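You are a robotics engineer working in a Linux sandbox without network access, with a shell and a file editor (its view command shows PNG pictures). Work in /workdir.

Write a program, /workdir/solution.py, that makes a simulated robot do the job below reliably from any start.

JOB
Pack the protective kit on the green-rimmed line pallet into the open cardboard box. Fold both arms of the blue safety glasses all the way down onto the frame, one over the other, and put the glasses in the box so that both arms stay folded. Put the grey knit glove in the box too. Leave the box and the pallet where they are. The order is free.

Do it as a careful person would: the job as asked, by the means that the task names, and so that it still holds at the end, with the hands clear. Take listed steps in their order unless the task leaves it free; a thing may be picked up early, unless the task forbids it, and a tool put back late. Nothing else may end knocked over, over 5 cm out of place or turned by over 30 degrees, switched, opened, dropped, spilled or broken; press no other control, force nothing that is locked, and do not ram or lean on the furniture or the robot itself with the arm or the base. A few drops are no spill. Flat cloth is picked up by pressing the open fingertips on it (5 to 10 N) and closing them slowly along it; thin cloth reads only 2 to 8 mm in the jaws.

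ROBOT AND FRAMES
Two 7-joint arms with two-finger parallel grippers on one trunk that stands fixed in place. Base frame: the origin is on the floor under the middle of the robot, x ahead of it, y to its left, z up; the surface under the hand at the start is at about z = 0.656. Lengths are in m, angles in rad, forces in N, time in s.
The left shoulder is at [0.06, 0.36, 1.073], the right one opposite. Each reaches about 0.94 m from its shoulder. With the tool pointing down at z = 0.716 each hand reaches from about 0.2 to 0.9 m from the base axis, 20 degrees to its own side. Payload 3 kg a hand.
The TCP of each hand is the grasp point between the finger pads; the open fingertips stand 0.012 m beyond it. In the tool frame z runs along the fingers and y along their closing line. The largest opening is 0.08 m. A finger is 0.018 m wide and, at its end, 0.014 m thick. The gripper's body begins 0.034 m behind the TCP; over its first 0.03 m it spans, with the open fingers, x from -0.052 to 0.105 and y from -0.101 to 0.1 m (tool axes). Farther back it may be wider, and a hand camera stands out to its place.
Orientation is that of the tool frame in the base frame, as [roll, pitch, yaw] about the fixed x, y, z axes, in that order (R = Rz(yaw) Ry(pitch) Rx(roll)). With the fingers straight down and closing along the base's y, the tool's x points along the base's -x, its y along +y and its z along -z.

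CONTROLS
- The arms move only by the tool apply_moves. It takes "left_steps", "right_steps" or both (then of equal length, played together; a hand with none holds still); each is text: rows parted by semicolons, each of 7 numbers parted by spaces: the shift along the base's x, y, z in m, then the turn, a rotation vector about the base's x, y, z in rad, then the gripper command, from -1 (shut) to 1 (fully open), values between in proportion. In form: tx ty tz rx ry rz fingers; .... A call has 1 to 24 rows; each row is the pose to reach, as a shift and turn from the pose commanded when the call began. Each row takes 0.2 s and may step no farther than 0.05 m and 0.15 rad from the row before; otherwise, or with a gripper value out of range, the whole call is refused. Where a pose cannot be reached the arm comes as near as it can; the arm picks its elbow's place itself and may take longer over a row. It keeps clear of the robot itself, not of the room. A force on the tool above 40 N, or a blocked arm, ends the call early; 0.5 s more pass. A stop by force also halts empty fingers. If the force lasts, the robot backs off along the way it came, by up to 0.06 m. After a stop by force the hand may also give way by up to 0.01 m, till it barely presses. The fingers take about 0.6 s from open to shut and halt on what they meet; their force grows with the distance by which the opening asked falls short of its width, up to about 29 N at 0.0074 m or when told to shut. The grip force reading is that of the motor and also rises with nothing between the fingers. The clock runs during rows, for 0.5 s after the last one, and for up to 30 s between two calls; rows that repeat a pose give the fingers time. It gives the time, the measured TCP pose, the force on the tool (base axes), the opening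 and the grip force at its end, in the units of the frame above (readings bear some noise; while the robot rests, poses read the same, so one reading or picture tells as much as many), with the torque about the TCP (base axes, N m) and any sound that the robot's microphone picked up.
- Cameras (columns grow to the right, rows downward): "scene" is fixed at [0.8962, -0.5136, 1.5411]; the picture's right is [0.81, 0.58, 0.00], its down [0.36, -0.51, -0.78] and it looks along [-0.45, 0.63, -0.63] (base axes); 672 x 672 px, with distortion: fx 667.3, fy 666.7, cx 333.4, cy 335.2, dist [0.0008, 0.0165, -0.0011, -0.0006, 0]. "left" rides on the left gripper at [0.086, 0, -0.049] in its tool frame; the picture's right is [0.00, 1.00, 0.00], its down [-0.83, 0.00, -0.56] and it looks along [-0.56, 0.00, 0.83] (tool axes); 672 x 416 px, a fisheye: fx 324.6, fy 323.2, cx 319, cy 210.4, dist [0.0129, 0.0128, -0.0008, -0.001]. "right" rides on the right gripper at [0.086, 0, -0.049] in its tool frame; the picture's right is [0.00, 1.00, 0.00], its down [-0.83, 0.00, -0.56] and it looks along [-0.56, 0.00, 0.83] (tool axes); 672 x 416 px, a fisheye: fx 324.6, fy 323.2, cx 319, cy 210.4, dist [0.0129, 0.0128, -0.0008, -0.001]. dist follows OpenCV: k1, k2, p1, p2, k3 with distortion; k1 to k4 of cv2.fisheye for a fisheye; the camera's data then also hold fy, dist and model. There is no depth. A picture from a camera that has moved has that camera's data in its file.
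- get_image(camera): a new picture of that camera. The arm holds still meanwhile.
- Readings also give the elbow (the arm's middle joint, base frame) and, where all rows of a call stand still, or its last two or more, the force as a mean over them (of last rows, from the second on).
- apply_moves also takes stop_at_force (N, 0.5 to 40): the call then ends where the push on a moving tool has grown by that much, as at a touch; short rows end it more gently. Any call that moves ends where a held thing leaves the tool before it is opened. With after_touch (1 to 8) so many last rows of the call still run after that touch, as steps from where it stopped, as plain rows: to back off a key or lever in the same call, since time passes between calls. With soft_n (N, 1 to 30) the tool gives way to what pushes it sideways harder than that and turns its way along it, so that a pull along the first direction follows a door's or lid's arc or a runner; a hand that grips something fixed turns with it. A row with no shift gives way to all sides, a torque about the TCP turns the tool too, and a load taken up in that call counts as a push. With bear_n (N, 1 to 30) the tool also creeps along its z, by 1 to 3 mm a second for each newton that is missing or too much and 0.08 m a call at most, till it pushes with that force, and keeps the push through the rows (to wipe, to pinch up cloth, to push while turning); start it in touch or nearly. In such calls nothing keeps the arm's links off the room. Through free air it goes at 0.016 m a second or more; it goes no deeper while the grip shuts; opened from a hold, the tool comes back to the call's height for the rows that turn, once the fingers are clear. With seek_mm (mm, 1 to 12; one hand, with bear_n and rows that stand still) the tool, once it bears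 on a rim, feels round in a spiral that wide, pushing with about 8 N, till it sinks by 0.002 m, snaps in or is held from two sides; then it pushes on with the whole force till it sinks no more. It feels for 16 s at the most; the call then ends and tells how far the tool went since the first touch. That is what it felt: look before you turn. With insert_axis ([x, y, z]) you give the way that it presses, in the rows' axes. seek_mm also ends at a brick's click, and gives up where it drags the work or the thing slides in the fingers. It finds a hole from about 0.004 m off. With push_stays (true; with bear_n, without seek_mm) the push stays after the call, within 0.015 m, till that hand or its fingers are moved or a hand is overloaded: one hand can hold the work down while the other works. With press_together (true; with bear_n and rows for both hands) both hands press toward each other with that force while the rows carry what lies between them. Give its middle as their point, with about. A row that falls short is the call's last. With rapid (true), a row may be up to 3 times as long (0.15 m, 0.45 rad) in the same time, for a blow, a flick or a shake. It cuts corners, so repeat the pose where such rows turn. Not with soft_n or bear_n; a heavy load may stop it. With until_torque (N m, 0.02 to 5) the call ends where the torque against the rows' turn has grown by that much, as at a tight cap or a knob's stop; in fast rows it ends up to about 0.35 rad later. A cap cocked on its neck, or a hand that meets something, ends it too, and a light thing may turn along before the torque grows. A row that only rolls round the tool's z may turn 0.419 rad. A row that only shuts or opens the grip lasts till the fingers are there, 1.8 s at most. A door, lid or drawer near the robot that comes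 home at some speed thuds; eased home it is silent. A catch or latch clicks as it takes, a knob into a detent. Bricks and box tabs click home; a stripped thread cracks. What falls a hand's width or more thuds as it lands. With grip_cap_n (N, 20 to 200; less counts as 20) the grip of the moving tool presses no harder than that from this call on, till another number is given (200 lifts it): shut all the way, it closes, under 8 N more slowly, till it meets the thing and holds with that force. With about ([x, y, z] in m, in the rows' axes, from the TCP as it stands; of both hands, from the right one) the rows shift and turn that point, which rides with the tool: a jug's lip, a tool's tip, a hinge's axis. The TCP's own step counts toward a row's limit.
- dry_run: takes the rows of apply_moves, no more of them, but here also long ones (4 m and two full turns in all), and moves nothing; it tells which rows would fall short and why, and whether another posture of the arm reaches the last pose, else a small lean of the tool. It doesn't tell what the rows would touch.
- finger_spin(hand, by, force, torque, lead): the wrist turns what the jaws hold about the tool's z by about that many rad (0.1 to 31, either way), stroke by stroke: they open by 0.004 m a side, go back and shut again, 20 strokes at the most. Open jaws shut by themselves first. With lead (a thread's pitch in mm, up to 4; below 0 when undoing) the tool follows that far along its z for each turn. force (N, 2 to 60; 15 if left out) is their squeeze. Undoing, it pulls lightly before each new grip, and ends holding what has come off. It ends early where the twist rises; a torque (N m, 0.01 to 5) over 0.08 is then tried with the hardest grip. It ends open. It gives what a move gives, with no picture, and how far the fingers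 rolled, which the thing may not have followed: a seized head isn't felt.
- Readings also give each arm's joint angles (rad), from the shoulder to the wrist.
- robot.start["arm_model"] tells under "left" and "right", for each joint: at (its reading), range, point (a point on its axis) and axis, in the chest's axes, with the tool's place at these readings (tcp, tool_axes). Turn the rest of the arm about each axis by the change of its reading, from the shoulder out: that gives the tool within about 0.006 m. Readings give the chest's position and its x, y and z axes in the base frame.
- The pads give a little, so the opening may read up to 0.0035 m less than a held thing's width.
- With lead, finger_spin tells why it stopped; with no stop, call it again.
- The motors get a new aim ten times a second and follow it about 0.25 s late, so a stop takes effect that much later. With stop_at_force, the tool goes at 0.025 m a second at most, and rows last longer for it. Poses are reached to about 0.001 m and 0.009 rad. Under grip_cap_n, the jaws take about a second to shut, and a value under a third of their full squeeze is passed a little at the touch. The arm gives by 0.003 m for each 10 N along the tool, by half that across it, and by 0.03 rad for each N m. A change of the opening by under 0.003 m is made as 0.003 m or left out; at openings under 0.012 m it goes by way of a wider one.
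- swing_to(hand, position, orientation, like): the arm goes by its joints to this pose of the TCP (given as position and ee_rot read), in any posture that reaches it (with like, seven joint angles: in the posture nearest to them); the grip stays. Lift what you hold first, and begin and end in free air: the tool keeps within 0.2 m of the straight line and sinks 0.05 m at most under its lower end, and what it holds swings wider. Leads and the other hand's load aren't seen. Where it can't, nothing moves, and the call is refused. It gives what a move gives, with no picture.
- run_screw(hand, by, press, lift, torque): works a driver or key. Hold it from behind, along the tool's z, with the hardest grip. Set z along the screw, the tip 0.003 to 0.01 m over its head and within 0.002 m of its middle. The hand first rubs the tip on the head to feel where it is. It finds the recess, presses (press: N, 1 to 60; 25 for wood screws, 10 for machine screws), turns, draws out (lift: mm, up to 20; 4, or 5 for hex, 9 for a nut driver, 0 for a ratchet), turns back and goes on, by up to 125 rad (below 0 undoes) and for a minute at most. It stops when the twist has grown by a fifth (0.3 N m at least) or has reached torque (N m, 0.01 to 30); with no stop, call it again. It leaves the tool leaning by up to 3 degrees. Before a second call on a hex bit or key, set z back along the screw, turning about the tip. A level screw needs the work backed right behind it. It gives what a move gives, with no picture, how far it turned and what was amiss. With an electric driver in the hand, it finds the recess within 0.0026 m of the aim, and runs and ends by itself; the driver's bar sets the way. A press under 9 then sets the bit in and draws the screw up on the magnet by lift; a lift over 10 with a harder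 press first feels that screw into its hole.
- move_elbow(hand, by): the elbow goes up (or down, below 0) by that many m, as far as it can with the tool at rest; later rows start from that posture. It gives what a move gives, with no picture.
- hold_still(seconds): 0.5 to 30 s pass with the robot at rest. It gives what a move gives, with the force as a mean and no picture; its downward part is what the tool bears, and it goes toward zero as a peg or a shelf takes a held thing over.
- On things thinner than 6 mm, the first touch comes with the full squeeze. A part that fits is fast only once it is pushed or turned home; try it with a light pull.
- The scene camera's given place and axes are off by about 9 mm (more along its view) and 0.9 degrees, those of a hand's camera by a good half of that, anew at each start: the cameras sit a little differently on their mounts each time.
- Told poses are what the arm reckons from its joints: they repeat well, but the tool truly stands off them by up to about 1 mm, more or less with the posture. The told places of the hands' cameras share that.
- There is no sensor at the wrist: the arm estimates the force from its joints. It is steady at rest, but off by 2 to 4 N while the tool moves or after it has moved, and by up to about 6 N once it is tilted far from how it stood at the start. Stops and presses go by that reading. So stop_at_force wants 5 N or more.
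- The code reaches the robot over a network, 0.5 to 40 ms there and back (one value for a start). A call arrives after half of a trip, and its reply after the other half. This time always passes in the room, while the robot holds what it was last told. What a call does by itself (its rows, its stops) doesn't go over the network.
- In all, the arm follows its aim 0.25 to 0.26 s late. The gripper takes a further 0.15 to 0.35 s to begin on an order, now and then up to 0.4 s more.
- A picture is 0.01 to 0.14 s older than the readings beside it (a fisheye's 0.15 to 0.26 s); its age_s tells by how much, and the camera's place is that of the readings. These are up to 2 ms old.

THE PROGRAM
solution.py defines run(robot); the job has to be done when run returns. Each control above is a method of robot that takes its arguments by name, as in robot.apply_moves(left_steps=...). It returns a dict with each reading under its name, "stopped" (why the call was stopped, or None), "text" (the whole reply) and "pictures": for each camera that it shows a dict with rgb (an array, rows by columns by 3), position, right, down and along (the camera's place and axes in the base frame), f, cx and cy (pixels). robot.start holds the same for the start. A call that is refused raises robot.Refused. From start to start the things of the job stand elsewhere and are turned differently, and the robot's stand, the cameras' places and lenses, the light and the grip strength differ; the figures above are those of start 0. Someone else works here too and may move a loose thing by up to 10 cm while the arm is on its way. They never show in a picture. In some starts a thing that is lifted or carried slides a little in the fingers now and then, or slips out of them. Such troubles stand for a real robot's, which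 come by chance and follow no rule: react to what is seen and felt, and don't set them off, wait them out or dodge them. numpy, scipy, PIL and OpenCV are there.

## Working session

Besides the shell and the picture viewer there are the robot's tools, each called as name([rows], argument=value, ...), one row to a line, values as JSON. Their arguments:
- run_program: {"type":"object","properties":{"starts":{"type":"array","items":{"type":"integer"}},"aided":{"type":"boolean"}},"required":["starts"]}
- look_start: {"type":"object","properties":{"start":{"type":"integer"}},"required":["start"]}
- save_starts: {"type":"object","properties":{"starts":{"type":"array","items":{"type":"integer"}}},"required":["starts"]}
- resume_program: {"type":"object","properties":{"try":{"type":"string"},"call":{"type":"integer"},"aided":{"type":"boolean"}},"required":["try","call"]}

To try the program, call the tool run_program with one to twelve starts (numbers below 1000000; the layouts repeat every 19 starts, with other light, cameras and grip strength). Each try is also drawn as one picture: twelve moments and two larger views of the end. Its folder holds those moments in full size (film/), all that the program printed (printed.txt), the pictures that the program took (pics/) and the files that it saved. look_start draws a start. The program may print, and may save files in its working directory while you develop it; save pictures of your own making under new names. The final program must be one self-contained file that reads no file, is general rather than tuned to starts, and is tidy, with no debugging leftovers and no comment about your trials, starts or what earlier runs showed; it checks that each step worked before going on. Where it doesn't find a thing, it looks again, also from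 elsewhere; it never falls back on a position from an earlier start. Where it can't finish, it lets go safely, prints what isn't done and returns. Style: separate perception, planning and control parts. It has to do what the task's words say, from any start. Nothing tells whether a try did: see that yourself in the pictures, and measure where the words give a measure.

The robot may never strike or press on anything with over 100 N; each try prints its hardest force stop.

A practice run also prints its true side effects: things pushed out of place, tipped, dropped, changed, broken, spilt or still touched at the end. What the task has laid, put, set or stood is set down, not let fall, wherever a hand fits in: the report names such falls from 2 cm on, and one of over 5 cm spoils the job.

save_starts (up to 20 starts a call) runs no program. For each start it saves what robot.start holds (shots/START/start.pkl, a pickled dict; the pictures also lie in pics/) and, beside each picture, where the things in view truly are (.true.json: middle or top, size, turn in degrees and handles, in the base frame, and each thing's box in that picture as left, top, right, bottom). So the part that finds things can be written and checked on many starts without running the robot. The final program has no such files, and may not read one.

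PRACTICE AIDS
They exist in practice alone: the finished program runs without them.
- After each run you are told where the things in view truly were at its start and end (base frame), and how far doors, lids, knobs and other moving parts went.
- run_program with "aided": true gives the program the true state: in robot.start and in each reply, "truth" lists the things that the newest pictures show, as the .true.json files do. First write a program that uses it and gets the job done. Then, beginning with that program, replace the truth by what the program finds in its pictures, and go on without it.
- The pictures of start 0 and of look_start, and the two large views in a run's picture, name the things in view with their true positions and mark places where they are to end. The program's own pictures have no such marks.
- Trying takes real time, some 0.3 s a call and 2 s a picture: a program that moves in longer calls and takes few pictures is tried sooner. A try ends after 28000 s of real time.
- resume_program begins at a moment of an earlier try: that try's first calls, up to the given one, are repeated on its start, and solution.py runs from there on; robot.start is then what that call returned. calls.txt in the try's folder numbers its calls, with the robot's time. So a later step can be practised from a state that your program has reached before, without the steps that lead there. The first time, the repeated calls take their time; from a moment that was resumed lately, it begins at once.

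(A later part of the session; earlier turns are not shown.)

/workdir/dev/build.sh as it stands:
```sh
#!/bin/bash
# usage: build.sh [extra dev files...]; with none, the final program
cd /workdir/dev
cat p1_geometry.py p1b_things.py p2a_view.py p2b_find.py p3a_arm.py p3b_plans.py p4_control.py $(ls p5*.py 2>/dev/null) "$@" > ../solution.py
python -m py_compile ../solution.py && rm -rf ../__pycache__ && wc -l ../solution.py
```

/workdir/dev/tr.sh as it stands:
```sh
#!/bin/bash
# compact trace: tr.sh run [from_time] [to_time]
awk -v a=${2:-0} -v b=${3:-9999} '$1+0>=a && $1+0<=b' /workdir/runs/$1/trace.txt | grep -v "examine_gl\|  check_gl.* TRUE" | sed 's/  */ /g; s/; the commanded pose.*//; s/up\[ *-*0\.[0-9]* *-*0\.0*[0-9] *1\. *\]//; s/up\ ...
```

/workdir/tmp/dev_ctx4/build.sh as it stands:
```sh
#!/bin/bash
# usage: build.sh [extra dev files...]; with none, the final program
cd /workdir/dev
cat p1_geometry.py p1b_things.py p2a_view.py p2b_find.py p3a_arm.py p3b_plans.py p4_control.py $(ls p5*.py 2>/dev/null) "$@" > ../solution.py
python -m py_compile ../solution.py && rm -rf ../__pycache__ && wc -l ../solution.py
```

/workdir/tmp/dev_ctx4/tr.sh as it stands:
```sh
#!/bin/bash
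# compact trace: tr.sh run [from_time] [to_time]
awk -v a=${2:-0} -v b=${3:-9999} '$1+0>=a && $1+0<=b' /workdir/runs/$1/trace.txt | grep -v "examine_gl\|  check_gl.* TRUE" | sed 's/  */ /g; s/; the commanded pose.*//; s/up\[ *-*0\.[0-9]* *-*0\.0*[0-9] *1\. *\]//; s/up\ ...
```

View /workdir/runs/047_start176/film.png

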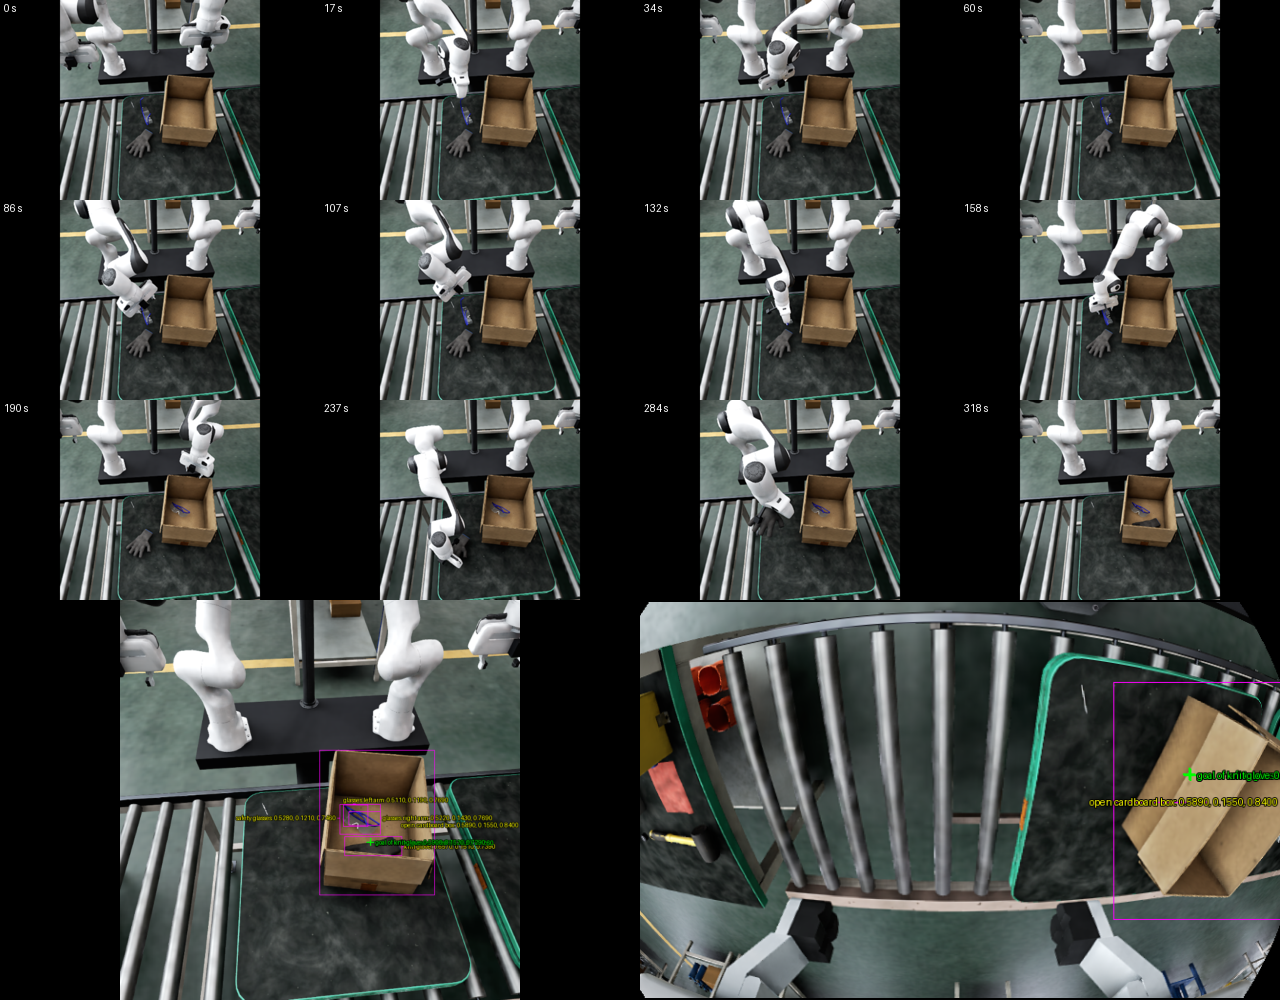

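run_program(starts=[163,164,165,166,167,168,169,170,171,172])

```text
start 163: the program ran to its end; ended at 274 s after 154 calls; force stops 0; side effects: none; picture: runs/048_start163/film.png
truly, at the start (base frame, m): glasses left arm middle [0.282, -0.023, 0.82], turned to 0.0 degrees (shut 0.0, open 88.0); glasses right arm middle [0.426, -0.025, 0.82], turned to 0.0 degrees (shut 0.0, open 88.0); safety glasses middle [0.353, -0.039, 0.74], turned -4.0 degrees; open carton top [0.561, 0.163, 0.726], turned -178.0 degrees; knit glove middle [0.688, -0.153, 0.733]; open cardboard box middle [0.559, 0.166, 0.84], turned -178.0 degrees
truly, at the end (base frame, m): glasses left arm middle [0.496, 0.118, 0.769], turned to 88.0 degrees (shut 0.0, open 88.0); glasses right arm middle [0.479, 0.097, 0.769], turned to 88.0 degrees (shut 0.0, open 88.0); safety glasses middle [0.479, 0.12, 0.746], turned -146.0 degrees; open carton top [0.561, 0.163, 0.726], turned -178.0 degrees; knit glove middle [0.621, 0.133, 0.739]; open cardboard box middle [0.559, 0.166, 0.84], turned -178.0 degrees
truly, parts that move: glasses left arm turns from 0 (shut) to 88 (open) degrees: 0 at the start, 0 to 88 on the way, 88 at the end; glasses right arm turns from 0 (shut) to 88 (open) degrees: 0 at the start, 0 to 88 on the way, 88 at the end; first pallet turntable turns from 0 (shut) to 360 (open) degrees: 0 at the start, 0 to 0 on the way, 0 at the end; conveyor roller turns from 0 (shut) to 360 (open) degrees: 0 at the start, 0 to 0 on the way, 0 at the end; conveyor roller turns from 0 (shut) to 360 (open) degrees: 0 at the start, 0 to 0 on the way, 0 at the end; conveyor roller turns from 0 (shut) to 360 (open) degrees: 0 at the start, 0 to 0 on the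 way, 0 at the end; conveyor roller turns from 0 (shut) to 360 (open) degrees: 0 at the start, 0 to 0 on the way, 0 at the end; second core drill carriage lock turns from 0 (shut) to 180 (open) degrees: 0 at the start, 0 to 0 on the way, 0 at the end
The glasses are folded and packed, and so is the glove.

start 164: the program ran to its end; ended at 267 s after 151 calls; force stops 0; side effects: none; picture: runs/048_start164/film.png
truly, at the start (base frame, m): glasses left arm middle [0.425, 0.04, 0.82], turned to 0.0 degrees (shut 0.0, open 88.0); glasses right arm middle [0.552, -0.028, 0.82], turned to 0.0 degrees (shut 0.0, open 88.0); safety glasses middle [0.481, -0.007, 0.74], turned -31.0 degrees; open carton top [0.557, 0.245, 0.726], turned -178.0 degrees; knit glove middle [0.688, -0.103, 0.733]; open cardboard box middle [0.555, 0.248, 0.84], turned -178.0 degrees
truly, at the end (base frame, m): glasses left arm middle [0.484, 0.187, 0.769], turned to 88.0 degrees (shut 0.0, open 88.0); glasses right arm middle [0.489, 0.213, 0.77], turned to 86.5 degrees (shut 0.0, open 88.0); safety glasses middle [0.5, 0.193, 0.746], turned 63.0 degrees; open carton top [0.557, 0.244, 0.726], turned -177.0 degrees; knit glove middle [0.622, 0.218, 0.739]; open cardboard box middle [0.555, 0.247, 0.84], turned -177.0 degrees
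truly, parts that move: glasses left arm turns from 0 (shut) to 88 (open) degrees: 0 at the start, 0 to 88 on the way, 88 at the end; glasses right arm turns from 0 (shut) to 88 (open) degrees: 0 at the start, 0 to 88 on the way, 86.5 at the end; first pallet turntable turns from 0 (shut) to 360 (open) degrees: 0 at the start, 0 to 0 on the way, 0 at the end; conveyor roller turns from 0 (shut) to 360 (open) degrees: 0 at the start, 0 to 0 on the way, 0 at the end; conveyor roller turns from 0 (shut) to 360 (open) degrees: 0 at the start, -2.4 to 0 on the way, -2.4 at the end; conveyor roller turns from 0 (shut) to 360 (open) degrees: 0 at the start, -2.4 to 0 on the way, -2.4 at the end; conveyor roller turns from 0 (shut) to 360 (open) degrees: 0 at the start, -2.4 to 0 on the way, -2.4 at the end; conveyor roller turns from 0 (shut) to 360 (open) degrees: 0 at the start, 0 to 0 on the way, 0 at the end
The glasses are folded and packed, and so is the glove.

start 165: the program ran to its end; ended at 248 s after 141 calls; force stops 0; side effects: none; picture: runs/048_start165/film.png
truly, at the start (base frame, m): glasses left arm middle [0.459, -0.26, 0.82], turned to 0.0 degrees (shut 0.0, open 88.0); glasses right arm middle [0.507, -0.124, 0.82], turned to 0.0 degrees (shut 0.0, open 88.0); safety glasses middle [0.497, -0.198, 0.74], turned 67.0 degrees; open carton top [0.663, 0.19, 0.726], turned -155.0 degrees; knit glove middle [0.688, -0.153, 0.733]; open cardboard box middle [0.66, 0.192, 0.84], turned -155.0 degrees
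truly, at the end (base frame, m): glasses left arm middle [0.754, 0.264, 0.769], turned to 88.0 degrees (shut 0.0, open 88.0); glasses right arm middle [0.76, 0.238, 0.769], turned to 88.0 degrees (shut 0.0, open 88.0); safety glasses middle [0.742, 0.253, 0.746], turned -96.0 degrees; open carton top [0.663, 0.19, 0.726], turned -155.0 degrees; knit glove middle [0.642, 0.152, 0.739]; open cardboard box middle [0.66, 0.192, 0.84], turned -155.0 degrees
truly, parts that move: glasses left arm turns from 0 (shut) to 88 (open) degrees: 0 at the start, 0 to 88 on the way, 88 at the end; glasses right arm turns from 0 (shut) to 88 (open) degrees: 0 at the start, 0 to 88 on the way, 88 at the end; first pallet turntable turns from 0 (shut) to 360 (open) degrees: 0 at the start, 0 to 0 on the way, 0 at the end; conveyor roller turns from 0 (shut) to 360 (open) degrees: 0 at the start, 0 to 0 on the way, 0 at the end; conveyor roller turns from 0 (shut) to 360 (open) degrees: 0 at the start, 0 to 0.1 on the way, 0.1 at the end; conveyor roller turns from 0 (shut) to 360 (open) degrees: 0 at the start, 0 to 0.1 on the way, 0.1 at the end; conveyor roller turns from 0 (shut) to 360 (open) degrees: 0 at the start, 0 to 0.1 on the way, 0.1 at the end; second core drill carriage lock turns from 0 (shut) to 180 (open) degrees: 0 at the start, 0 to 0 on the way, 0 at the end
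The glasses are folded and packed, and so is the glove.

start 166: the program ran to its end; ended at 225 s after 124 calls; force stops 0; side effects: none; picture: runs/048_start166/film.png
truly, at the start (base frame, m): glasses left arm middle [0.567, -0.255, 0.82], turned to 0.0 degrees (shut 0.0, open 88.0); glasses right arm middle [0.424, -0.269, 0.82], turned to 0.0 degrees (shut 0.0, open 88.0); safety glasses middle [0.495, -0.247, 0.74], turned -177.0 degrees; open carton top [0.482, 0.121, 0.726], turned -168.0 degrees; knit glove middle [0.688, -0.203, 0.733]; open cardboard box middle [0.479, 0.123, 0.84], turned -168.0 degrees
truly, at the end (base frame, m): glasses left arm middle [0.418, 0.097, 0.769], turned to 88.0 degrees (shut 0.0, open 88.0); glasses right arm middle [0.396, 0.083, 0.769], turned to 88.0 degrees (shut 0.0, open 88.0); safety glasses middle [0.403, 0.105, 0.746], turned -166.0 degrees; open carton top [0.482, 0.121, 0.726], turned -168.0 degrees; knit glove middle [0.566, 0.131, 0.739]; open cardboard box middle [0.479, 0.123, 0.84], turned -168.0 degrees
truly, parts that move: glasses left arm turns from 0 (shut) to 88 (open) degrees: 0 at the start, 0 to 88 on the way, 88 at the end; glasses right arm turns from 0 (shut) to 88 (open) degrees: 0 at the start, 0 to 88 on the way, 88 at the end; first pallet turntable turns from 0 (shut) to 360 (open) degrees: 0 at the start, 0 to 0 on the way, -0 at the end; conveyor roller turns from 0 (shut) to 360 (open) degrees: 0 at the start, 0 to 0.1 on the way, 0.1 at the end; conveyor roller turns from 0 (shut) to 360 (open) degrees: 0 at the start, 0 to 0.1 on the way, 0.1 at the end; conveyor roller turns from 0 (shut) to 360 (open) degrees: 0 at the start, 0 to 0.1 on the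 way, 0.1 at the end; conveyor roller turns from 0 (shut) to 360 (open) degrees: 0 at the start, 0 to 0 on the way, 0 at the end; conveyor roller turns from 0 (shut) to 360 (open) degrees: 0 at the start, 0 to 0.1 on the way, 0.1 at the end
The glasses are folded and packed, and so is the glove.

start 167: the program ran to its end; ended at 233 s after 130 calls; force stops 0; side effects: none; picture: runs/048_start167/film.png
truly, at the start (base frame, m): glasses left arm middle [0.428, -0.044, 0.82], turned to 0.0 degrees (shut 0.0, open 88.0); glasses right arm middle [0.359, 0.081, 0.82], turned to 0.0 degrees (shut 0.0, open 88.0); safety glasses middle [0.407, 0.025, 0.74], turned 116.0 degrees; open carton top [0.724, 0.112, 0.726], turned -163.0 degrees; knit glove middle [0.738, -0.203, 0.733]; open cardboard box middle [0.721, 0.114, 0.84], turned -163.0 degrees
truly, at the end (base frame, m): glasses left arm middle [0.803, 0.151, 0.769], turned to 88.0 degrees (shut 0.0, open 88.0); glasses right arm middle [0.8, 0.177, 0.769], turned to 88.0 degrees (shut 0.0, open 88.0); safety glasses middle [0.816, 0.161, 0.746], turned 79.0 degrees; open carton top [0.724, 0.113, 0.726], turned -163.0 degrees; knit glove middle [0.7, 0.078, 0.739]; open cardboard box middle [0.721, 0.115, 0.84], turned -163.0 degrees; second core drill carriage lock middle [0.604, 0.808, 1.094], turned to 0.0 degrees (shut 0.0, open 180.0)
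truly, parts that move: glasses left arm turns from 0 (shut) to 88 (open) degrees: 0 at the start, 0 to 88 on the way, 88 at the end; glasses right arm turns from 0 (shut) to 88 (open) degrees: 0 at the start, 0 to 88 on the way, 88 at the end; second core drill carriage lock turns from 0 (shut) to 180 (open) degrees: 0 at the start, 0 to 0 on the way, 0 at the end; first pallet turntable turns from 0 (shut) to 360 (open) degrees: 0 at the start, 0 to 0 on the way, 0 at the end; conveyor roller turns from 0 (shut) to 360 (open) degrees: 0 at the start, 0 to 0.1 on the way, 0.1 at the end; conveyor roller turns from 0 (shut) to 360 (open) degrees: 0 at the start, 0 to 0.1 on the way, 0.1 at the end; conveyor roller turns from 0 (shut) to 360 (open) degrees: 0 at the start, 0 to 0.1 on the way, 0.1 at the end; conveyor roller turns from 0 (shut) to 360 (open) degrees: 0 at the start, 0 to 1.5 on the way, 1.5 at the end
The glasses are folded and packed, and so is the glove.

start 168: the program ran to its end; ended at 247 s after 127 calls; force stops 0; side effects: none; picture: runs/048_start168/film.png
truly, at the start (base frame, m): glasses left arm middle [0.382, -0.093, 0.82], turned to 0.0 degrees (shut 0.0, open 88.0); glasses right arm middle [0.521, -0.054, 0.82], turned to 0.0 degrees (shut 0.0, open 88.0); safety glasses middle [0.455, -0.088, 0.74], turned 13.0 degrees; open carton top [0.507, 0.285, 0.726], turned -1.0 degrees; knit glove middle [0.688, -0.103, 0.733]; open cardboard box middle [0.509, 0.282, 0.84], turned -1.0 degrees
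truly, at the end (base frame, m): glasses left arm middle [0.441, 0.252, 0.769], turned to 88.0 degrees (shut 0.0, open 88.0); glasses right arm middle [0.435, 0.227, 0.769], turned to 88.0 degrees (shut 0.0, open 88.0); safety glasses middle [0.425, 0.247, 0.746], turned -120.0 degrees; open carton top [0.507, 0.285, 0.726], turned -1.0 degrees; knit glove middle [0.547, 0.272, 0.739]; open cardboard box middle [0.509, 0.282, 0.84], turned -1.0 degrees
truly, parts that move: glasses left arm turns from 0 (shut) to 88 (open) degrees: 0 at the start, 0 to 88 on the way, 88 at the end; glasses right arm turns from 0 (shut) to 88 (open) degrees: 0 at the start, 0 to 88 on the way, 88 at the end; first pallet turntable turns from 0 (shut) to 360 (open) degrees: 0 at the start, 0 to 0 on the way, 0 at the end; conveyor roller turns from 0 (shut) to 360 (open) degrees: 0 at the start, 0 to 0 on the way, 0 at the end; conveyor roller turns from 0 (shut) to 360 (open) degrees: 0 at the start, 0 to 0 on the way, 0 at the end; conveyor roller turns from 0 (shut) to 360 (open) degrees: 0 at the start, 0 to 0 on the way, 0 at the end; conveyor roller turns from 0 (shut) to 360 (open) degrees: 0 at the start, 0 to 0 on the way, 0 at the end; conveyor roller turns from 0 (shut) to 360 (open) degrees: 0 at the start, 0 to 0 on the way, 0 at the end
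The glasses are folded and packed, and so is the glove.

start 169: the program ran to its end; ended at 290 s after 156 calls; force stops 0; side effects: none; picture: runs/048_start169/film.png
truly, at the start (base frame, m): glasses left arm middle [0.324, -0.058, 0.82], turned to 0.0 degrees (shut 0.0, open 88.0); glasses right arm middle [0.467, -0.04, 0.82], turned to 0.0 degrees (shut 0.0, open 88.0); safety glasses middle [0.396, -0.064, 0.74], turned 4.0 degrees; open carton top [0.661, 0.185, 0.726], turned -177.0 degrees; knit glove middle [0.688, -0.153, 0.733]; open cardboard box middle [0.659, 0.188, 0.84], turned -177.0 degrees
truly, at the end (base frame, m): glasses left arm middle [0.602, 0.142, 0.769], turned to 88.0 degrees (shut 0.0, open 88.0); glasses right arm middle [0.585, 0.122, 0.769], turned to 88.0 degrees (shut 0.0, open 88.0); safety glasses middle [0.585, 0.145, 0.746], turned -146.0 degrees; open carton top [0.661, 0.185, 0.726], turned -177.0 degrees; knit glove middle [0.729, 0.159, 0.739]; open cardboard box middle [0.659, 0.188, 0.84], turned -177.0 degrees
truly, parts that move: glasses left arm turns from 0 (shut) to 88 (open) degrees: 0 at the start, 0 to 88 on the way, 88 at the end; glasses right arm turns from 0 (shut) to 88 (open) degrees: 0 at the start, 0 to 88 on the way, 88 at the end; first pallet turntable turns from 0 (shut) to 360 (open) degrees: 0 at the start, 0 to 0 on the way, 0 at the end; conveyor roller turns from 0 (shut) to 360 (open) degrees: 0 at the start, 0 to 0 on the way, 0 at the end; conveyor roller turns from 0 (shut) to 360 (open) degrees: 0 at the start, 0 to 0 on the way, 0 at the end; conveyor roller turns from 0 (shut) to 360 (open) degrees: 0 at the start, 0 to 0 on the way, 0 at the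 end; second core drill carriage lock turns from 0 (shut) to 180 (open) degrees: 0 at the start, 0 to 0 on the way, 0 at the end; conveyor roller turns from 0 (shut) to 360 (open) degrees: 0 at the start, 0 to 0 on the way, 0 at the end
The glasses are folded and packed, and so is the glove.

start 170: the program ran to its end; ended at 290 s after 157 calls; force stops 0; side effects: none; picture: runs/048_start170/film.png
truly, at the start (base frame, m): glasses left arm middle [0.468, -0.085, 0.82], turned to 0.0 degrees (shut 0.0, open 88.0); glasses right arm middle [0.342, -0.016, 0.82], turned to 0.0 degrees (shut 0.0, open 88.0); safety glasses middle [0.413, -0.038, 0.74], turned 148.0 degrees; open carton top [0.741, 0.155, 0.726], turned 100.0 degrees; knit glove middle [0.688, -0.203, 0.733]; open cardboard box middle [0.743, 0.158, 0.84], turned 100.0 degrees
truly, at the end (base frame, m): glasses left arm middle [0.71, 0.237, 0.769], turned to 88.0 degrees (shut 0.0, open 88.0); glasses right arm middle [0.684, 0.238, 0.769], turned to 88.0 degrees (shut 0.0, open 88.0); safety glasses middle [0.702, 0.252, 0.746], turned 161.0 degrees; open carton top [0.741, 0.155, 0.726], turned 100.0 degrees; knit glove middle [0.724, 0.084, 0.739]; open cardboard box middle [0.743, 0.158, 0.84], turned 100.0 degrees
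truly, parts that move: glasses left arm turns from 0 (shut) to 88 (open) degrees: 0 at the start, 0 to 88 on the way, 88 at the end; glasses right arm turns from 0 (shut) to 88 (open) degrees: 0 at the start, 0 to 88 on the way, 88 at the end; first pallet turntable turns from 0 (shut) to 360 (open) degrees: 0 at the start, 0 to 0 on the way, -0 at the end; conveyor roller turns from 0 (shut) to 360 (open) degrees: 0 at the start, 0 to 0.9 on the way, 0.9 at the end; conveyor roller turns from 0 (shut) to 360 (open) degrees: 0 at the start, 0 to 0.9 on the way, 0.9 at the end; conveyor roller turns from 0 (shut) to 360 (open) degrees: 0 at the start, 0 to 0.9 on the way, 0.9 at the end; conveyor roller turns from 0 (shut) to 360 (open) degrees: 0 at the start, 0 to 0.9 on the way, 0.9 at the end; conveyor roller turns from 0 (shut) to 360 (open) degrees: 0 at the start, 0 to 0.9 on the way, 0.9 at the end
The glasses are folded and packed, and so is the glove.

start 171: the program ran to its end; ended at 223 s after 123 calls; force stops 0; side effects: none; picture: runs/048_start171/film.png
truly, at the start (base frame, m): glasses left arm middle [0.454, -0.209, 0.82], turned to 0.0 degrees (shut 0.0, open 88.0); glasses right arm middle [0.487, -0.069, 0.82], turned to 0.0 degrees (shut 0.0, open 88.0); safety glasses middle [0.485, -0.143, 0.74], turned 73.0 degrees; open carton top [0.538, 0.222, 0.726], turned 91.0 degrees; knit glove middle [0.688, -0.103, 0.733]; open cardboard box middle [0.541, 0.224, 0.84], turned 91.0 degrees
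truly, at the end (base frame, m): glasses left arm middle [0.506, 0.125, 0.769], turned to 88.0 degrees (shut 0.0, open 88.0); glasses right arm middle [0.524, 0.144, 0.769], turned to 88.0 degrees (shut 0.0, open 88.0); safety glasses middle [0.523, 0.121, 0.746], turned 29.0 degrees; open carton top [0.538, 0.222, 0.726], turned 91.0 degrees; knit glove middle [0.555, 0.286, 0.739]; open cardboard box middle [0.541, 0.224, 0.84], turned 91.0 degrees
truly, parts that move: glasses left arm turns from 0 (shut) to 88 (open) degrees: 0 at the start, 0 to 88 on the way, 88 at the end; glasses right arm turns from 0 (shut) to 88 (open) degrees: 0 at the start, 0 to 88 on the way, 88 at the end; first pallet turntable turns from 0 (shut) to 360 (open) degrees: 0 at the start, 0 to 0 on the way, 0 at the end; conveyor roller turns from 0 (shut) to 360 (open) degrees: 0 at the start, 0 to 0 on the way, 0 at the end; conveyor roller turns from 0 (shut) to 360 (open) degrees: 0 at the start, 0 to 0.2 on the way, 0.2 at the end; conveyor roller turns from 0 (shut) to 360 (open) degrees: 0 at the start, 0 to 0.2 on the way, 0.2 at the end; conveyor roller turns from 0 (shut) to 360 (open) degrees: 0 at the start, 0 to 0.2 on the way, 0.2 at the end; conveyor roller turns from 0 (shut) to 360 (open) degrees: 0 at the start, 0 to 0 on the way, 0 at the end
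The glasses are folded and packed, and so is the glove.

start 172: the program ran to its end; ended at 284 s after 158 calls; force stops 0; side effects: none; picture: runs/048_start172/film.png
truly, at the start (base frame, m): glasses left arm middle [0.467, -0.288, 0.82], turned to 0.0 degrees (shut 0.0, open 88.0); glasses right arm middle [0.534, -0.161, 0.82], turned to 0.0 degrees (shut 0.0, open 88.0); safety glasses middle [0.513, -0.232, 0.74], turned 59.0 degrees; open carton top [0.647, 0.195, 0.726], turned -85.0 degrees; knit glove middle [0.688, -0.153, 0.733]; open cardboard box middle [0.644, 0.193, 0.84], turned -85.0 degrees
truly, at the end (base frame, m): glasses left arm middle [0.616, 0.088, 0.769], turned to 88.0 degrees (shut 0.0, open 88.0); glasses right arm middle [0.632, 0.109, 0.773], turned to 84.3 degrees (shut 0.0, open 88.0); safety glasses middle [0.633, 0.086, 0.746], turned 35.0 degrees; open carton top [0.647, 0.195, 0.726], turned -85.0 degrees; knit glove middle [0.613, 0.254, 0.739]; open cardboard box middle [0.644, 0.192, 0.84], turned -85.0 degrees; second core drill carriage lock middle [0.554, 0.858, 1.094], turned to 0.0 degrees (shut 0.0, open 180.0)
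truly, parts that move: glasses left arm turns from 0 (shut) to 88 (open) degrees: 0 at the start, 0 to 88 on the way, 88 at the end; glasses right arm turns from 0 (shut) to 88 (open) degrees: 0 at the start, 0 to 88 on the way, 84.3 at the end; second core drill carriage lock turns from 0 (shut) to 180 (open) degrees: 0 at the start, 0 to 0 on the way, 0 at the end; first pallet turntable turns from 0 (shut) to 360 (open) degrees: 0 at the start, 0 to 0 on the way, 0 at the end; conveyor roller turns from 0 (shut) to 360 (open) degrees: 0 at the start, -0.4 to 0 on the way, -0.4 at the end; conveyor roller turns from 0 (shut) to 360 (open) degrees: 0 at the start, -0.4 to 0 on the way, -0.4 at the end; conveyor roller turns from 0 (shut) to 360 (open) degrees: 0 at the start, 0 to 0 on the way, 0 at the end; conveyor roller turns from 0 (shut) to 360 (open) degrees: 0 at the start, 0 to 0 on the way, 0 at the end
The glasses are folded and packed, and so is the glove.
```

```bash
cd /workdir; dev/build.sh x_log.py x_trace.py; python - <<'EOF'
import re,glob,numpy as np
rows=[]
for f in sorted(glob.glob('/workdir/runs/0[23]*/trace.txt')):
    for l in open(f):
        m=re.search(r'(track|find)_glasses.*G\[\s*([-\d.]+)\s+([-\d.]+)\s+([-\d.]+)\s*\].* f\[\s*([-\d.]+)\s+([-\d.]+)\s*\] TRUE \[[^]]*, ([\d.]+)\].*f\[([-\d.]+), ([-\d.]+)\]',l)
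        if m: rows.append((f.split('/')[-2],*map(float,m.groups()[3:])))
A=np.array([r[1:] for r in rows])
for name,sel in (('pallet',A[:,3]<.743),('box',(A[:,3]>.743)&(A[:,3]<.748))):
    for arm in (0,1):
        s=sel&(A[:,4+arm]>87.5); e=A[s,1+arm]-A[s,4+arm]
        print(name,arm,s.sum(),np.percentile(e,[0,1,5,25,50,75,100]).round(1))
print([r for r in rows if (60<r[5]<87.5 or 60<r[6]<87.5)][:20])
EOF
```

```text
2017 ../solution.py
pallet 0 110 [-2.4 -1.9 -1.1 -0.7 -0.5 -0.2  0.7]
pallet 1 115 [-1.7 -1.5 -1.1 -0.8 -0.4 -0.1  0.8]
box 0 127 [-0.9 -0.7 -0.5 -0.1  0.3  0.6  1.3]
box 1 125 [-1.7 -1.5 -1.2 -0.6  0.2  0.6  1.4]
[('026_start82', 0.726, 88.0, 69.7, 0.746, 88.0, 69.8), ('026_start82', 0.726, 88.0, 69.7, 0.746, 88.0, 69.8), ('027_start82', 0.72, 87.8, 86.2, 0.74, 88.0, 86.3), ('027_start82', 0.72, 87.8, 86.6, 0.74, 88.0, 86.9), ('027_start82', 0.72, 87.9, 87.4, 0.74, 88.0, 87.4)]
```

run_program(starts=[172,164], aided=true)

```text
start 172: the program ran to its end; ended at 290 s after 161 calls; force stops 0; side effects: none; picture: runs/049_start172/film.png
truly, at the start (base frame, m): glasses left arm middle [0.467, -0.288, 0.82], turned to 0.0 degrees (shut 0.0, open 88.0); glasses right arm middle [0.534, -0.161, 0.82], turned to 0.0 degrees (shut 0.0, open 88.0); safety glasses middle [0.513, -0.232, 0.74], turned 59.0 degrees; open carton top [0.647, 0.195, 0.726], turned -85.0 degrees; knit glove middle [0.688, -0.153, 0.733]; open cardboard box middle [0.644, 0.193, 0.84], turned -85.0 degrees
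truly, at the end (base frame, m): glasses left arm middle [0.617, 0.091, 0.769], turned to 88.0 degrees (shut 0.0, open 88.0); glasses right arm middle [0.634, 0.111, 0.769], turned to 88.0 degrees (shut 0.0, open 88.0); safety glasses middle [0.634, 0.088, 0.746], turned 33.0 degrees; open carton top [0.647, 0.195, 0.726], turned -85.0 degrees; knit glove middle [0.607, 0.254, 0.739]; open cardboard box middle [0.644, 0.193, 0.84], turned -85.0 degrees; second core drill carriage lock middle [0.554, 0.858, 1.094], turned to 0.0 degrees (shut 0.0, open 180.0)
truly, parts that move: glasses left arm turns from 0 (shut) to 88 (open) degrees: 0 at the start, 0 to 88 on the way, 88 at the end; glasses right arm turns from 0 (shut) to 88 (open) degrees: 0 at the start, 0 to 88 on the way, 88 at the end; second core drill carriage lock turns from 0 (shut) to 180 (open) degrees: 0 at the start, 0 to 0 on the way, 0 at the end; first pallet turntable turns from 0 (shut) to 360 (open) degrees: 0 at the start, 0 to 0 on the way, 0 at the end; conveyor roller turns from 0 (shut) to 360 (open) degrees: 0 at the start, 0 to 0 on the way, 0 at the end; conveyor roller turns from 0 (shut) to 360 (open) degrees: 0 at the start, 0 to 0 on the way, 0 at the end; conveyor roller turns from 0 (shut) to 360 (open) degrees: 0 at the start, 0 to 0 on the way, 0 at the end; conveyor roller turns from 0 (shut) to 360 (open) degrees: 0 at the start, 0 to 0 on the way, 0 at the end
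The glasses are folded and packed, and so is the glove.

start 164: the program ran to its end; ended at 275 s after 151 calls; force stops 0; side effects: none; picture: runs/049_start164/film.png
truly, at the start (base frame, m): glasses left arm middle [0.425, 0.04, 0.82], turned to 0.0 degrees (shut 0.0, open 88.0); glasses right arm middle [0.552, -0.028, 0.82], turned to 0.0 degrees (shut 0.0, open 88.0); safety glasses middle [0.481, -0.007, 0.74], turned -31.0 degrees; open carton top [0.557, 0.245, 0.726], turned -178.0 degrees; knit glove middle [0.688, -0.103, 0.733]; open cardboard box middle [0.555, 0.248, 0.84], turned -178.0 degrees
truly, at the end (base frame, m): glasses left arm middle [0.486, 0.194, 0.769], turned to 88.0 degrees (shut 0.0, open 88.0); glasses right arm middle [0.491, 0.219, 0.769], turned to 88.0 degrees (shut 0.0, open 88.0); safety glasses middle [0.502, 0.199, 0.746], turned 61.0 degrees; open carton top [0.557, 0.245, 0.726], turned -178.0 degrees; knit glove middle [0.621, 0.238, 0.739]; open cardboard box middle [0.555, 0.248, 0.84], turned -178.0 degrees
truly, parts that move: glasses left arm turns from 0 (shut) to 88 (open) degrees: 0 at the start, 0 to 88 on the way, 88 at the end; glasses right arm turns from 0 (shut) to 88 (open) degrees: 0 at the start, 0 to 88 on the way, 88 at the end; first pallet turntable turns from 0 (shut) to 360 (open) degrees: 0 at the start, 0 to 0 on the way, -0 at the end; conveyor roller turns from 0 (shut) to 360 (open) degrees: 0 at the start, 0 to 0 on the way, 0 at the end; conveyor roller turns from 0 (shut) to 360 (open) degrees: 0 at the start, 0 to 0 on the way, 0 at the end; conveyor roller turns from 0 (shut) to 360 (open) degrees: 0 at the start, 0 to 0 on the way, 0 at the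 end; conveyor roller turns from 0 (shut) to 360 (open) degrees: 0 at the start, 0 to 0 on the way, 0 at the end; conveyor roller turns from 0 (shut) to 360 (open) degrees: 0 at the start, 0 to 0 on the way, 0 at the end
The glasses are folded and packed, and so is the glove.
```

```bash
cd /workdir && for s in 172 164; do echo == $s; dev/tr.sh 049_start$s 100 | grep -E "glasses|carry|grip|feel|STOP|fold" | cut -c1-170 | head -24; done
```

```text
== 172
100.5 #61 feel False left0.0006 F[-1.4, -0.8, 2.6] w0.0000 clr44
108.6 #63 feel True left0.0085 F[0.0, 0.8, 2.3] w0.0000 clr132
118.5 #69 track_glasses off1mm/0d G[ 0.513 -0.233 0.72 ] y57  f[87.3 87.5] TRUE [0.513, -0.233, 0.74] y57.0 tilt0 f[88.0, 88.0] pic14
118.5 #69 >carry l[[ 0.541 -0.189 0.737] s-7]l[[0.676 0.121 0.744] s8] at[ 0.052 -0. 0.017] turn-22
139.2 #78 feel False left0.0007 F[-0.3, 1.7, -0.1] w0.0699 clr30
140.3 #79 feel False left0.0006 F[0.1, 1.7, 0.2] w0.0699 clr30
142.8 #81 grip w0.0377 z0.7373
142.8 #81 check_grip w0.0377 z0.737
148.2 #82 check_grip w0.0377 z1.099
157.7 #86 check_grip w0.0374 z0.763
160.3 #87 feel False left0.0004 F[-0.1, 0.9, 0.4] w0.0374 clr16
171.2 #94 track_glasses off4mm/-2d G[0.632 0.087 0.726] y33  f[88.7 88.9] TRUE [0.634, 0.088, 0.746] y33.0 tilt0 f[88.0, 88.0] pic18
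197.8 #111 feel False left0.0005 F[-1.1, -2.3, 2.3] w0.0801 clr37
199.1 #112 feel False left0.0005 F[-0.6, -2.3, 2.7] w0.0801 clr37
202.6 #114 grip w0.0060 z0.7357
202.6 #114 check_grip w0.0060 z0.736
207.7 #115 check_grip w0.0060 z0.769
210.4 #116 feel False left0.0005 F[-1.7, -1.3, 1.2] w0.0060 clr75
228.3 #128 >carry l[[ 0.517 -0.231 0.735] s17]l[[0.663 0.235 0.755] s14] at[0.04 0. 0.014] turn134
240.8 #136 feel False left0.0005 F[-0.3, 1.9, 1.1] w0.0801 clr103
242.0 #137 feel False left0.0006 F[0.1, 2.6, 1.9] w0.0801 clr103
246.7 #139 grip w0.0130 z0.7359
252.1 #143 grip w0.0065 z0.7353
252.1 #143 check_grip w0.0065 z0.735
== 164
111.2 #71 feel False left0.0005 F[0.0, 1.4, -0.3] w0.0000 clr116
112.5 #72 feel False left0.0009 F[-0.6, -0.2, -0.7] w0.0000 clr116
121.0 #74 feel True left0.0087 F[-0.1, 0.7, 0.8] w0.0000 clr70
130.4 #80 track_glasses off0mm/0d G[ 0.444 -0.098 0.72 ] y-27  f[-0.2 87.4] TRUE [0.444, -0.098, 0.74] y-27.0 tilt0 f[0.0, 88.0] pic16
130.4 #80 >fold r[[ 0.443 -0.082 1.035] s18]
141.7 #88 feel False left0.0005 F[0.2, 0.4, -0.1] w0.0000 clr60
142.8 #89 feel False left0.0008 F[0.3, 0.7, -0.2] w0.0000 clr60
150.5 #91 feel True left0.0088 F[-0.4, 0.2, 0.8] w0.0000 clr97
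158.4 #97 track_glasses off1mm/-1d G[ 0.443 -0.098 0.72 ] y-28  f[87.3 87. ] TRUE [0.443, -0.097, 0.74] y-28.0 tilt0 f[88.0, 88.0] pic19
158.4 #97 >carry l[[ 0.489 -0.122 0.737] s-7]l[[0.525 0.249 0.744] s25] at[ 0.052 -0. 0.017] turn90
180.1 #106 feel False left0.0005 F[0.4, 0.1, 1.2] w0.0701 clr110
181.4 #107 feel False left0.0008 F[0.4, -0.7, 0.6] w0.0701 clr111
183.9 #109 grip w0.0378 z0.7368
183.9 #109 check_grip w0.0378 z0.737
189.2 #110 check_grip w0.0374 z1.099
197.4 #114 check_grip w0.0374 z0.764
200.2 #115 feel False left0.0006 F[1.1, -1.3, -0.2] w0.0374 clr29
210.9 #122 track_glasses off5mm/-1d G[0.503 0.198 0.726] y61  f[88.4 87.9] TRUE [0.502, 0.199, 0.746] y61.0 tilt0 f[88.0, 88.0] pic23
210.9 #122 >carry l[[ 0.641 -0.074 0.734] s20]l[[0.612 0.293 0.754] s-0] at[ 0.04 -0. 0.014] turn-48
225.9 #130 feel False left0.0006 F[0.1, -1.7, 2.2] w0.0800 clr53
227.0 #131 feel False left0.0005 F[-0.6, -1.4, 3.1] w0.0800 clr53
230.6 #133 grip w0.0061 z0.7342
230.6 #133 check_grip w0.0061 z0.734
235.9 #134 check_grip w0.0061 z1.099
```

```bash
cd /workdir && ls; ls dev; cat dev/build.sh; wc -l dev/p*.py
```

```text
dev
final_v1.py.txt
final_v2.py.txt
final_v3.py.txt
final_v4.py.txt
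pics
runs
shots
solution.py
start0
tmp
base0.py
build.sh
common.py
ed.py
feas.py
fit0.py
fit1.py
fit2.py
fit3.py
iktest.py
kin0.py
lib.py
mk_grip.sh
mk_hold.sh
mont.py
ov0.py
p1_geometry.py
p1b_things.py
p2a_view.py
p2b_find.py
p3a_arm.py
p3b_plans.py
p4_control.py
p5_job.py
t_cal.py
t_col.py
t_draw.py
t_far.py
t_far2.py
t_far3.py
t_far4.py
t_fit.py
t_grips.py
t_lay.py
t_mask.py
t_plan.py
t_rim.py
t_rim2.py
t_rim3.py
t_rob.py
t_slips.py
t_start.py
t_sum.py
t_tilt.py
t_tips.py
t_x.py
t_y.py
tr.sh
x_drag.py
x_draw.py
x_drop.py
x_exp.py
x_finger.py
x_finger2.py
x_finger3.py
x_grip.py
x_hold.py
x_inbox.py
x_log.py
x_tip.py
x_trace.py
#!/bin/bash
# usage: build.sh [extra dev files...]; with none, the final program
cd /workdir/dev
cat p1_geometry.py p1b_things.py p2a_view.py p2b_find.py p3a_arm.py p3b_plans.py p4_control.py $(ls p5*.py 2>/dev/null) "$@" > ../solution.py
python -m py_compile ../solution.py && rm -rf ../__pycache__ && wc -l ../solution.py
  138 dev/p1_geometry.py
  120 dev/p1b_things.py
  173 dev/p2a_view.py
  365 dev/p2b_find.py
  116 dev/p3a_arm.py
  442 dev/p3b_plans.py
  246 dev/p4_control.py
  329 dev/p5_job.py
 1929 total
```

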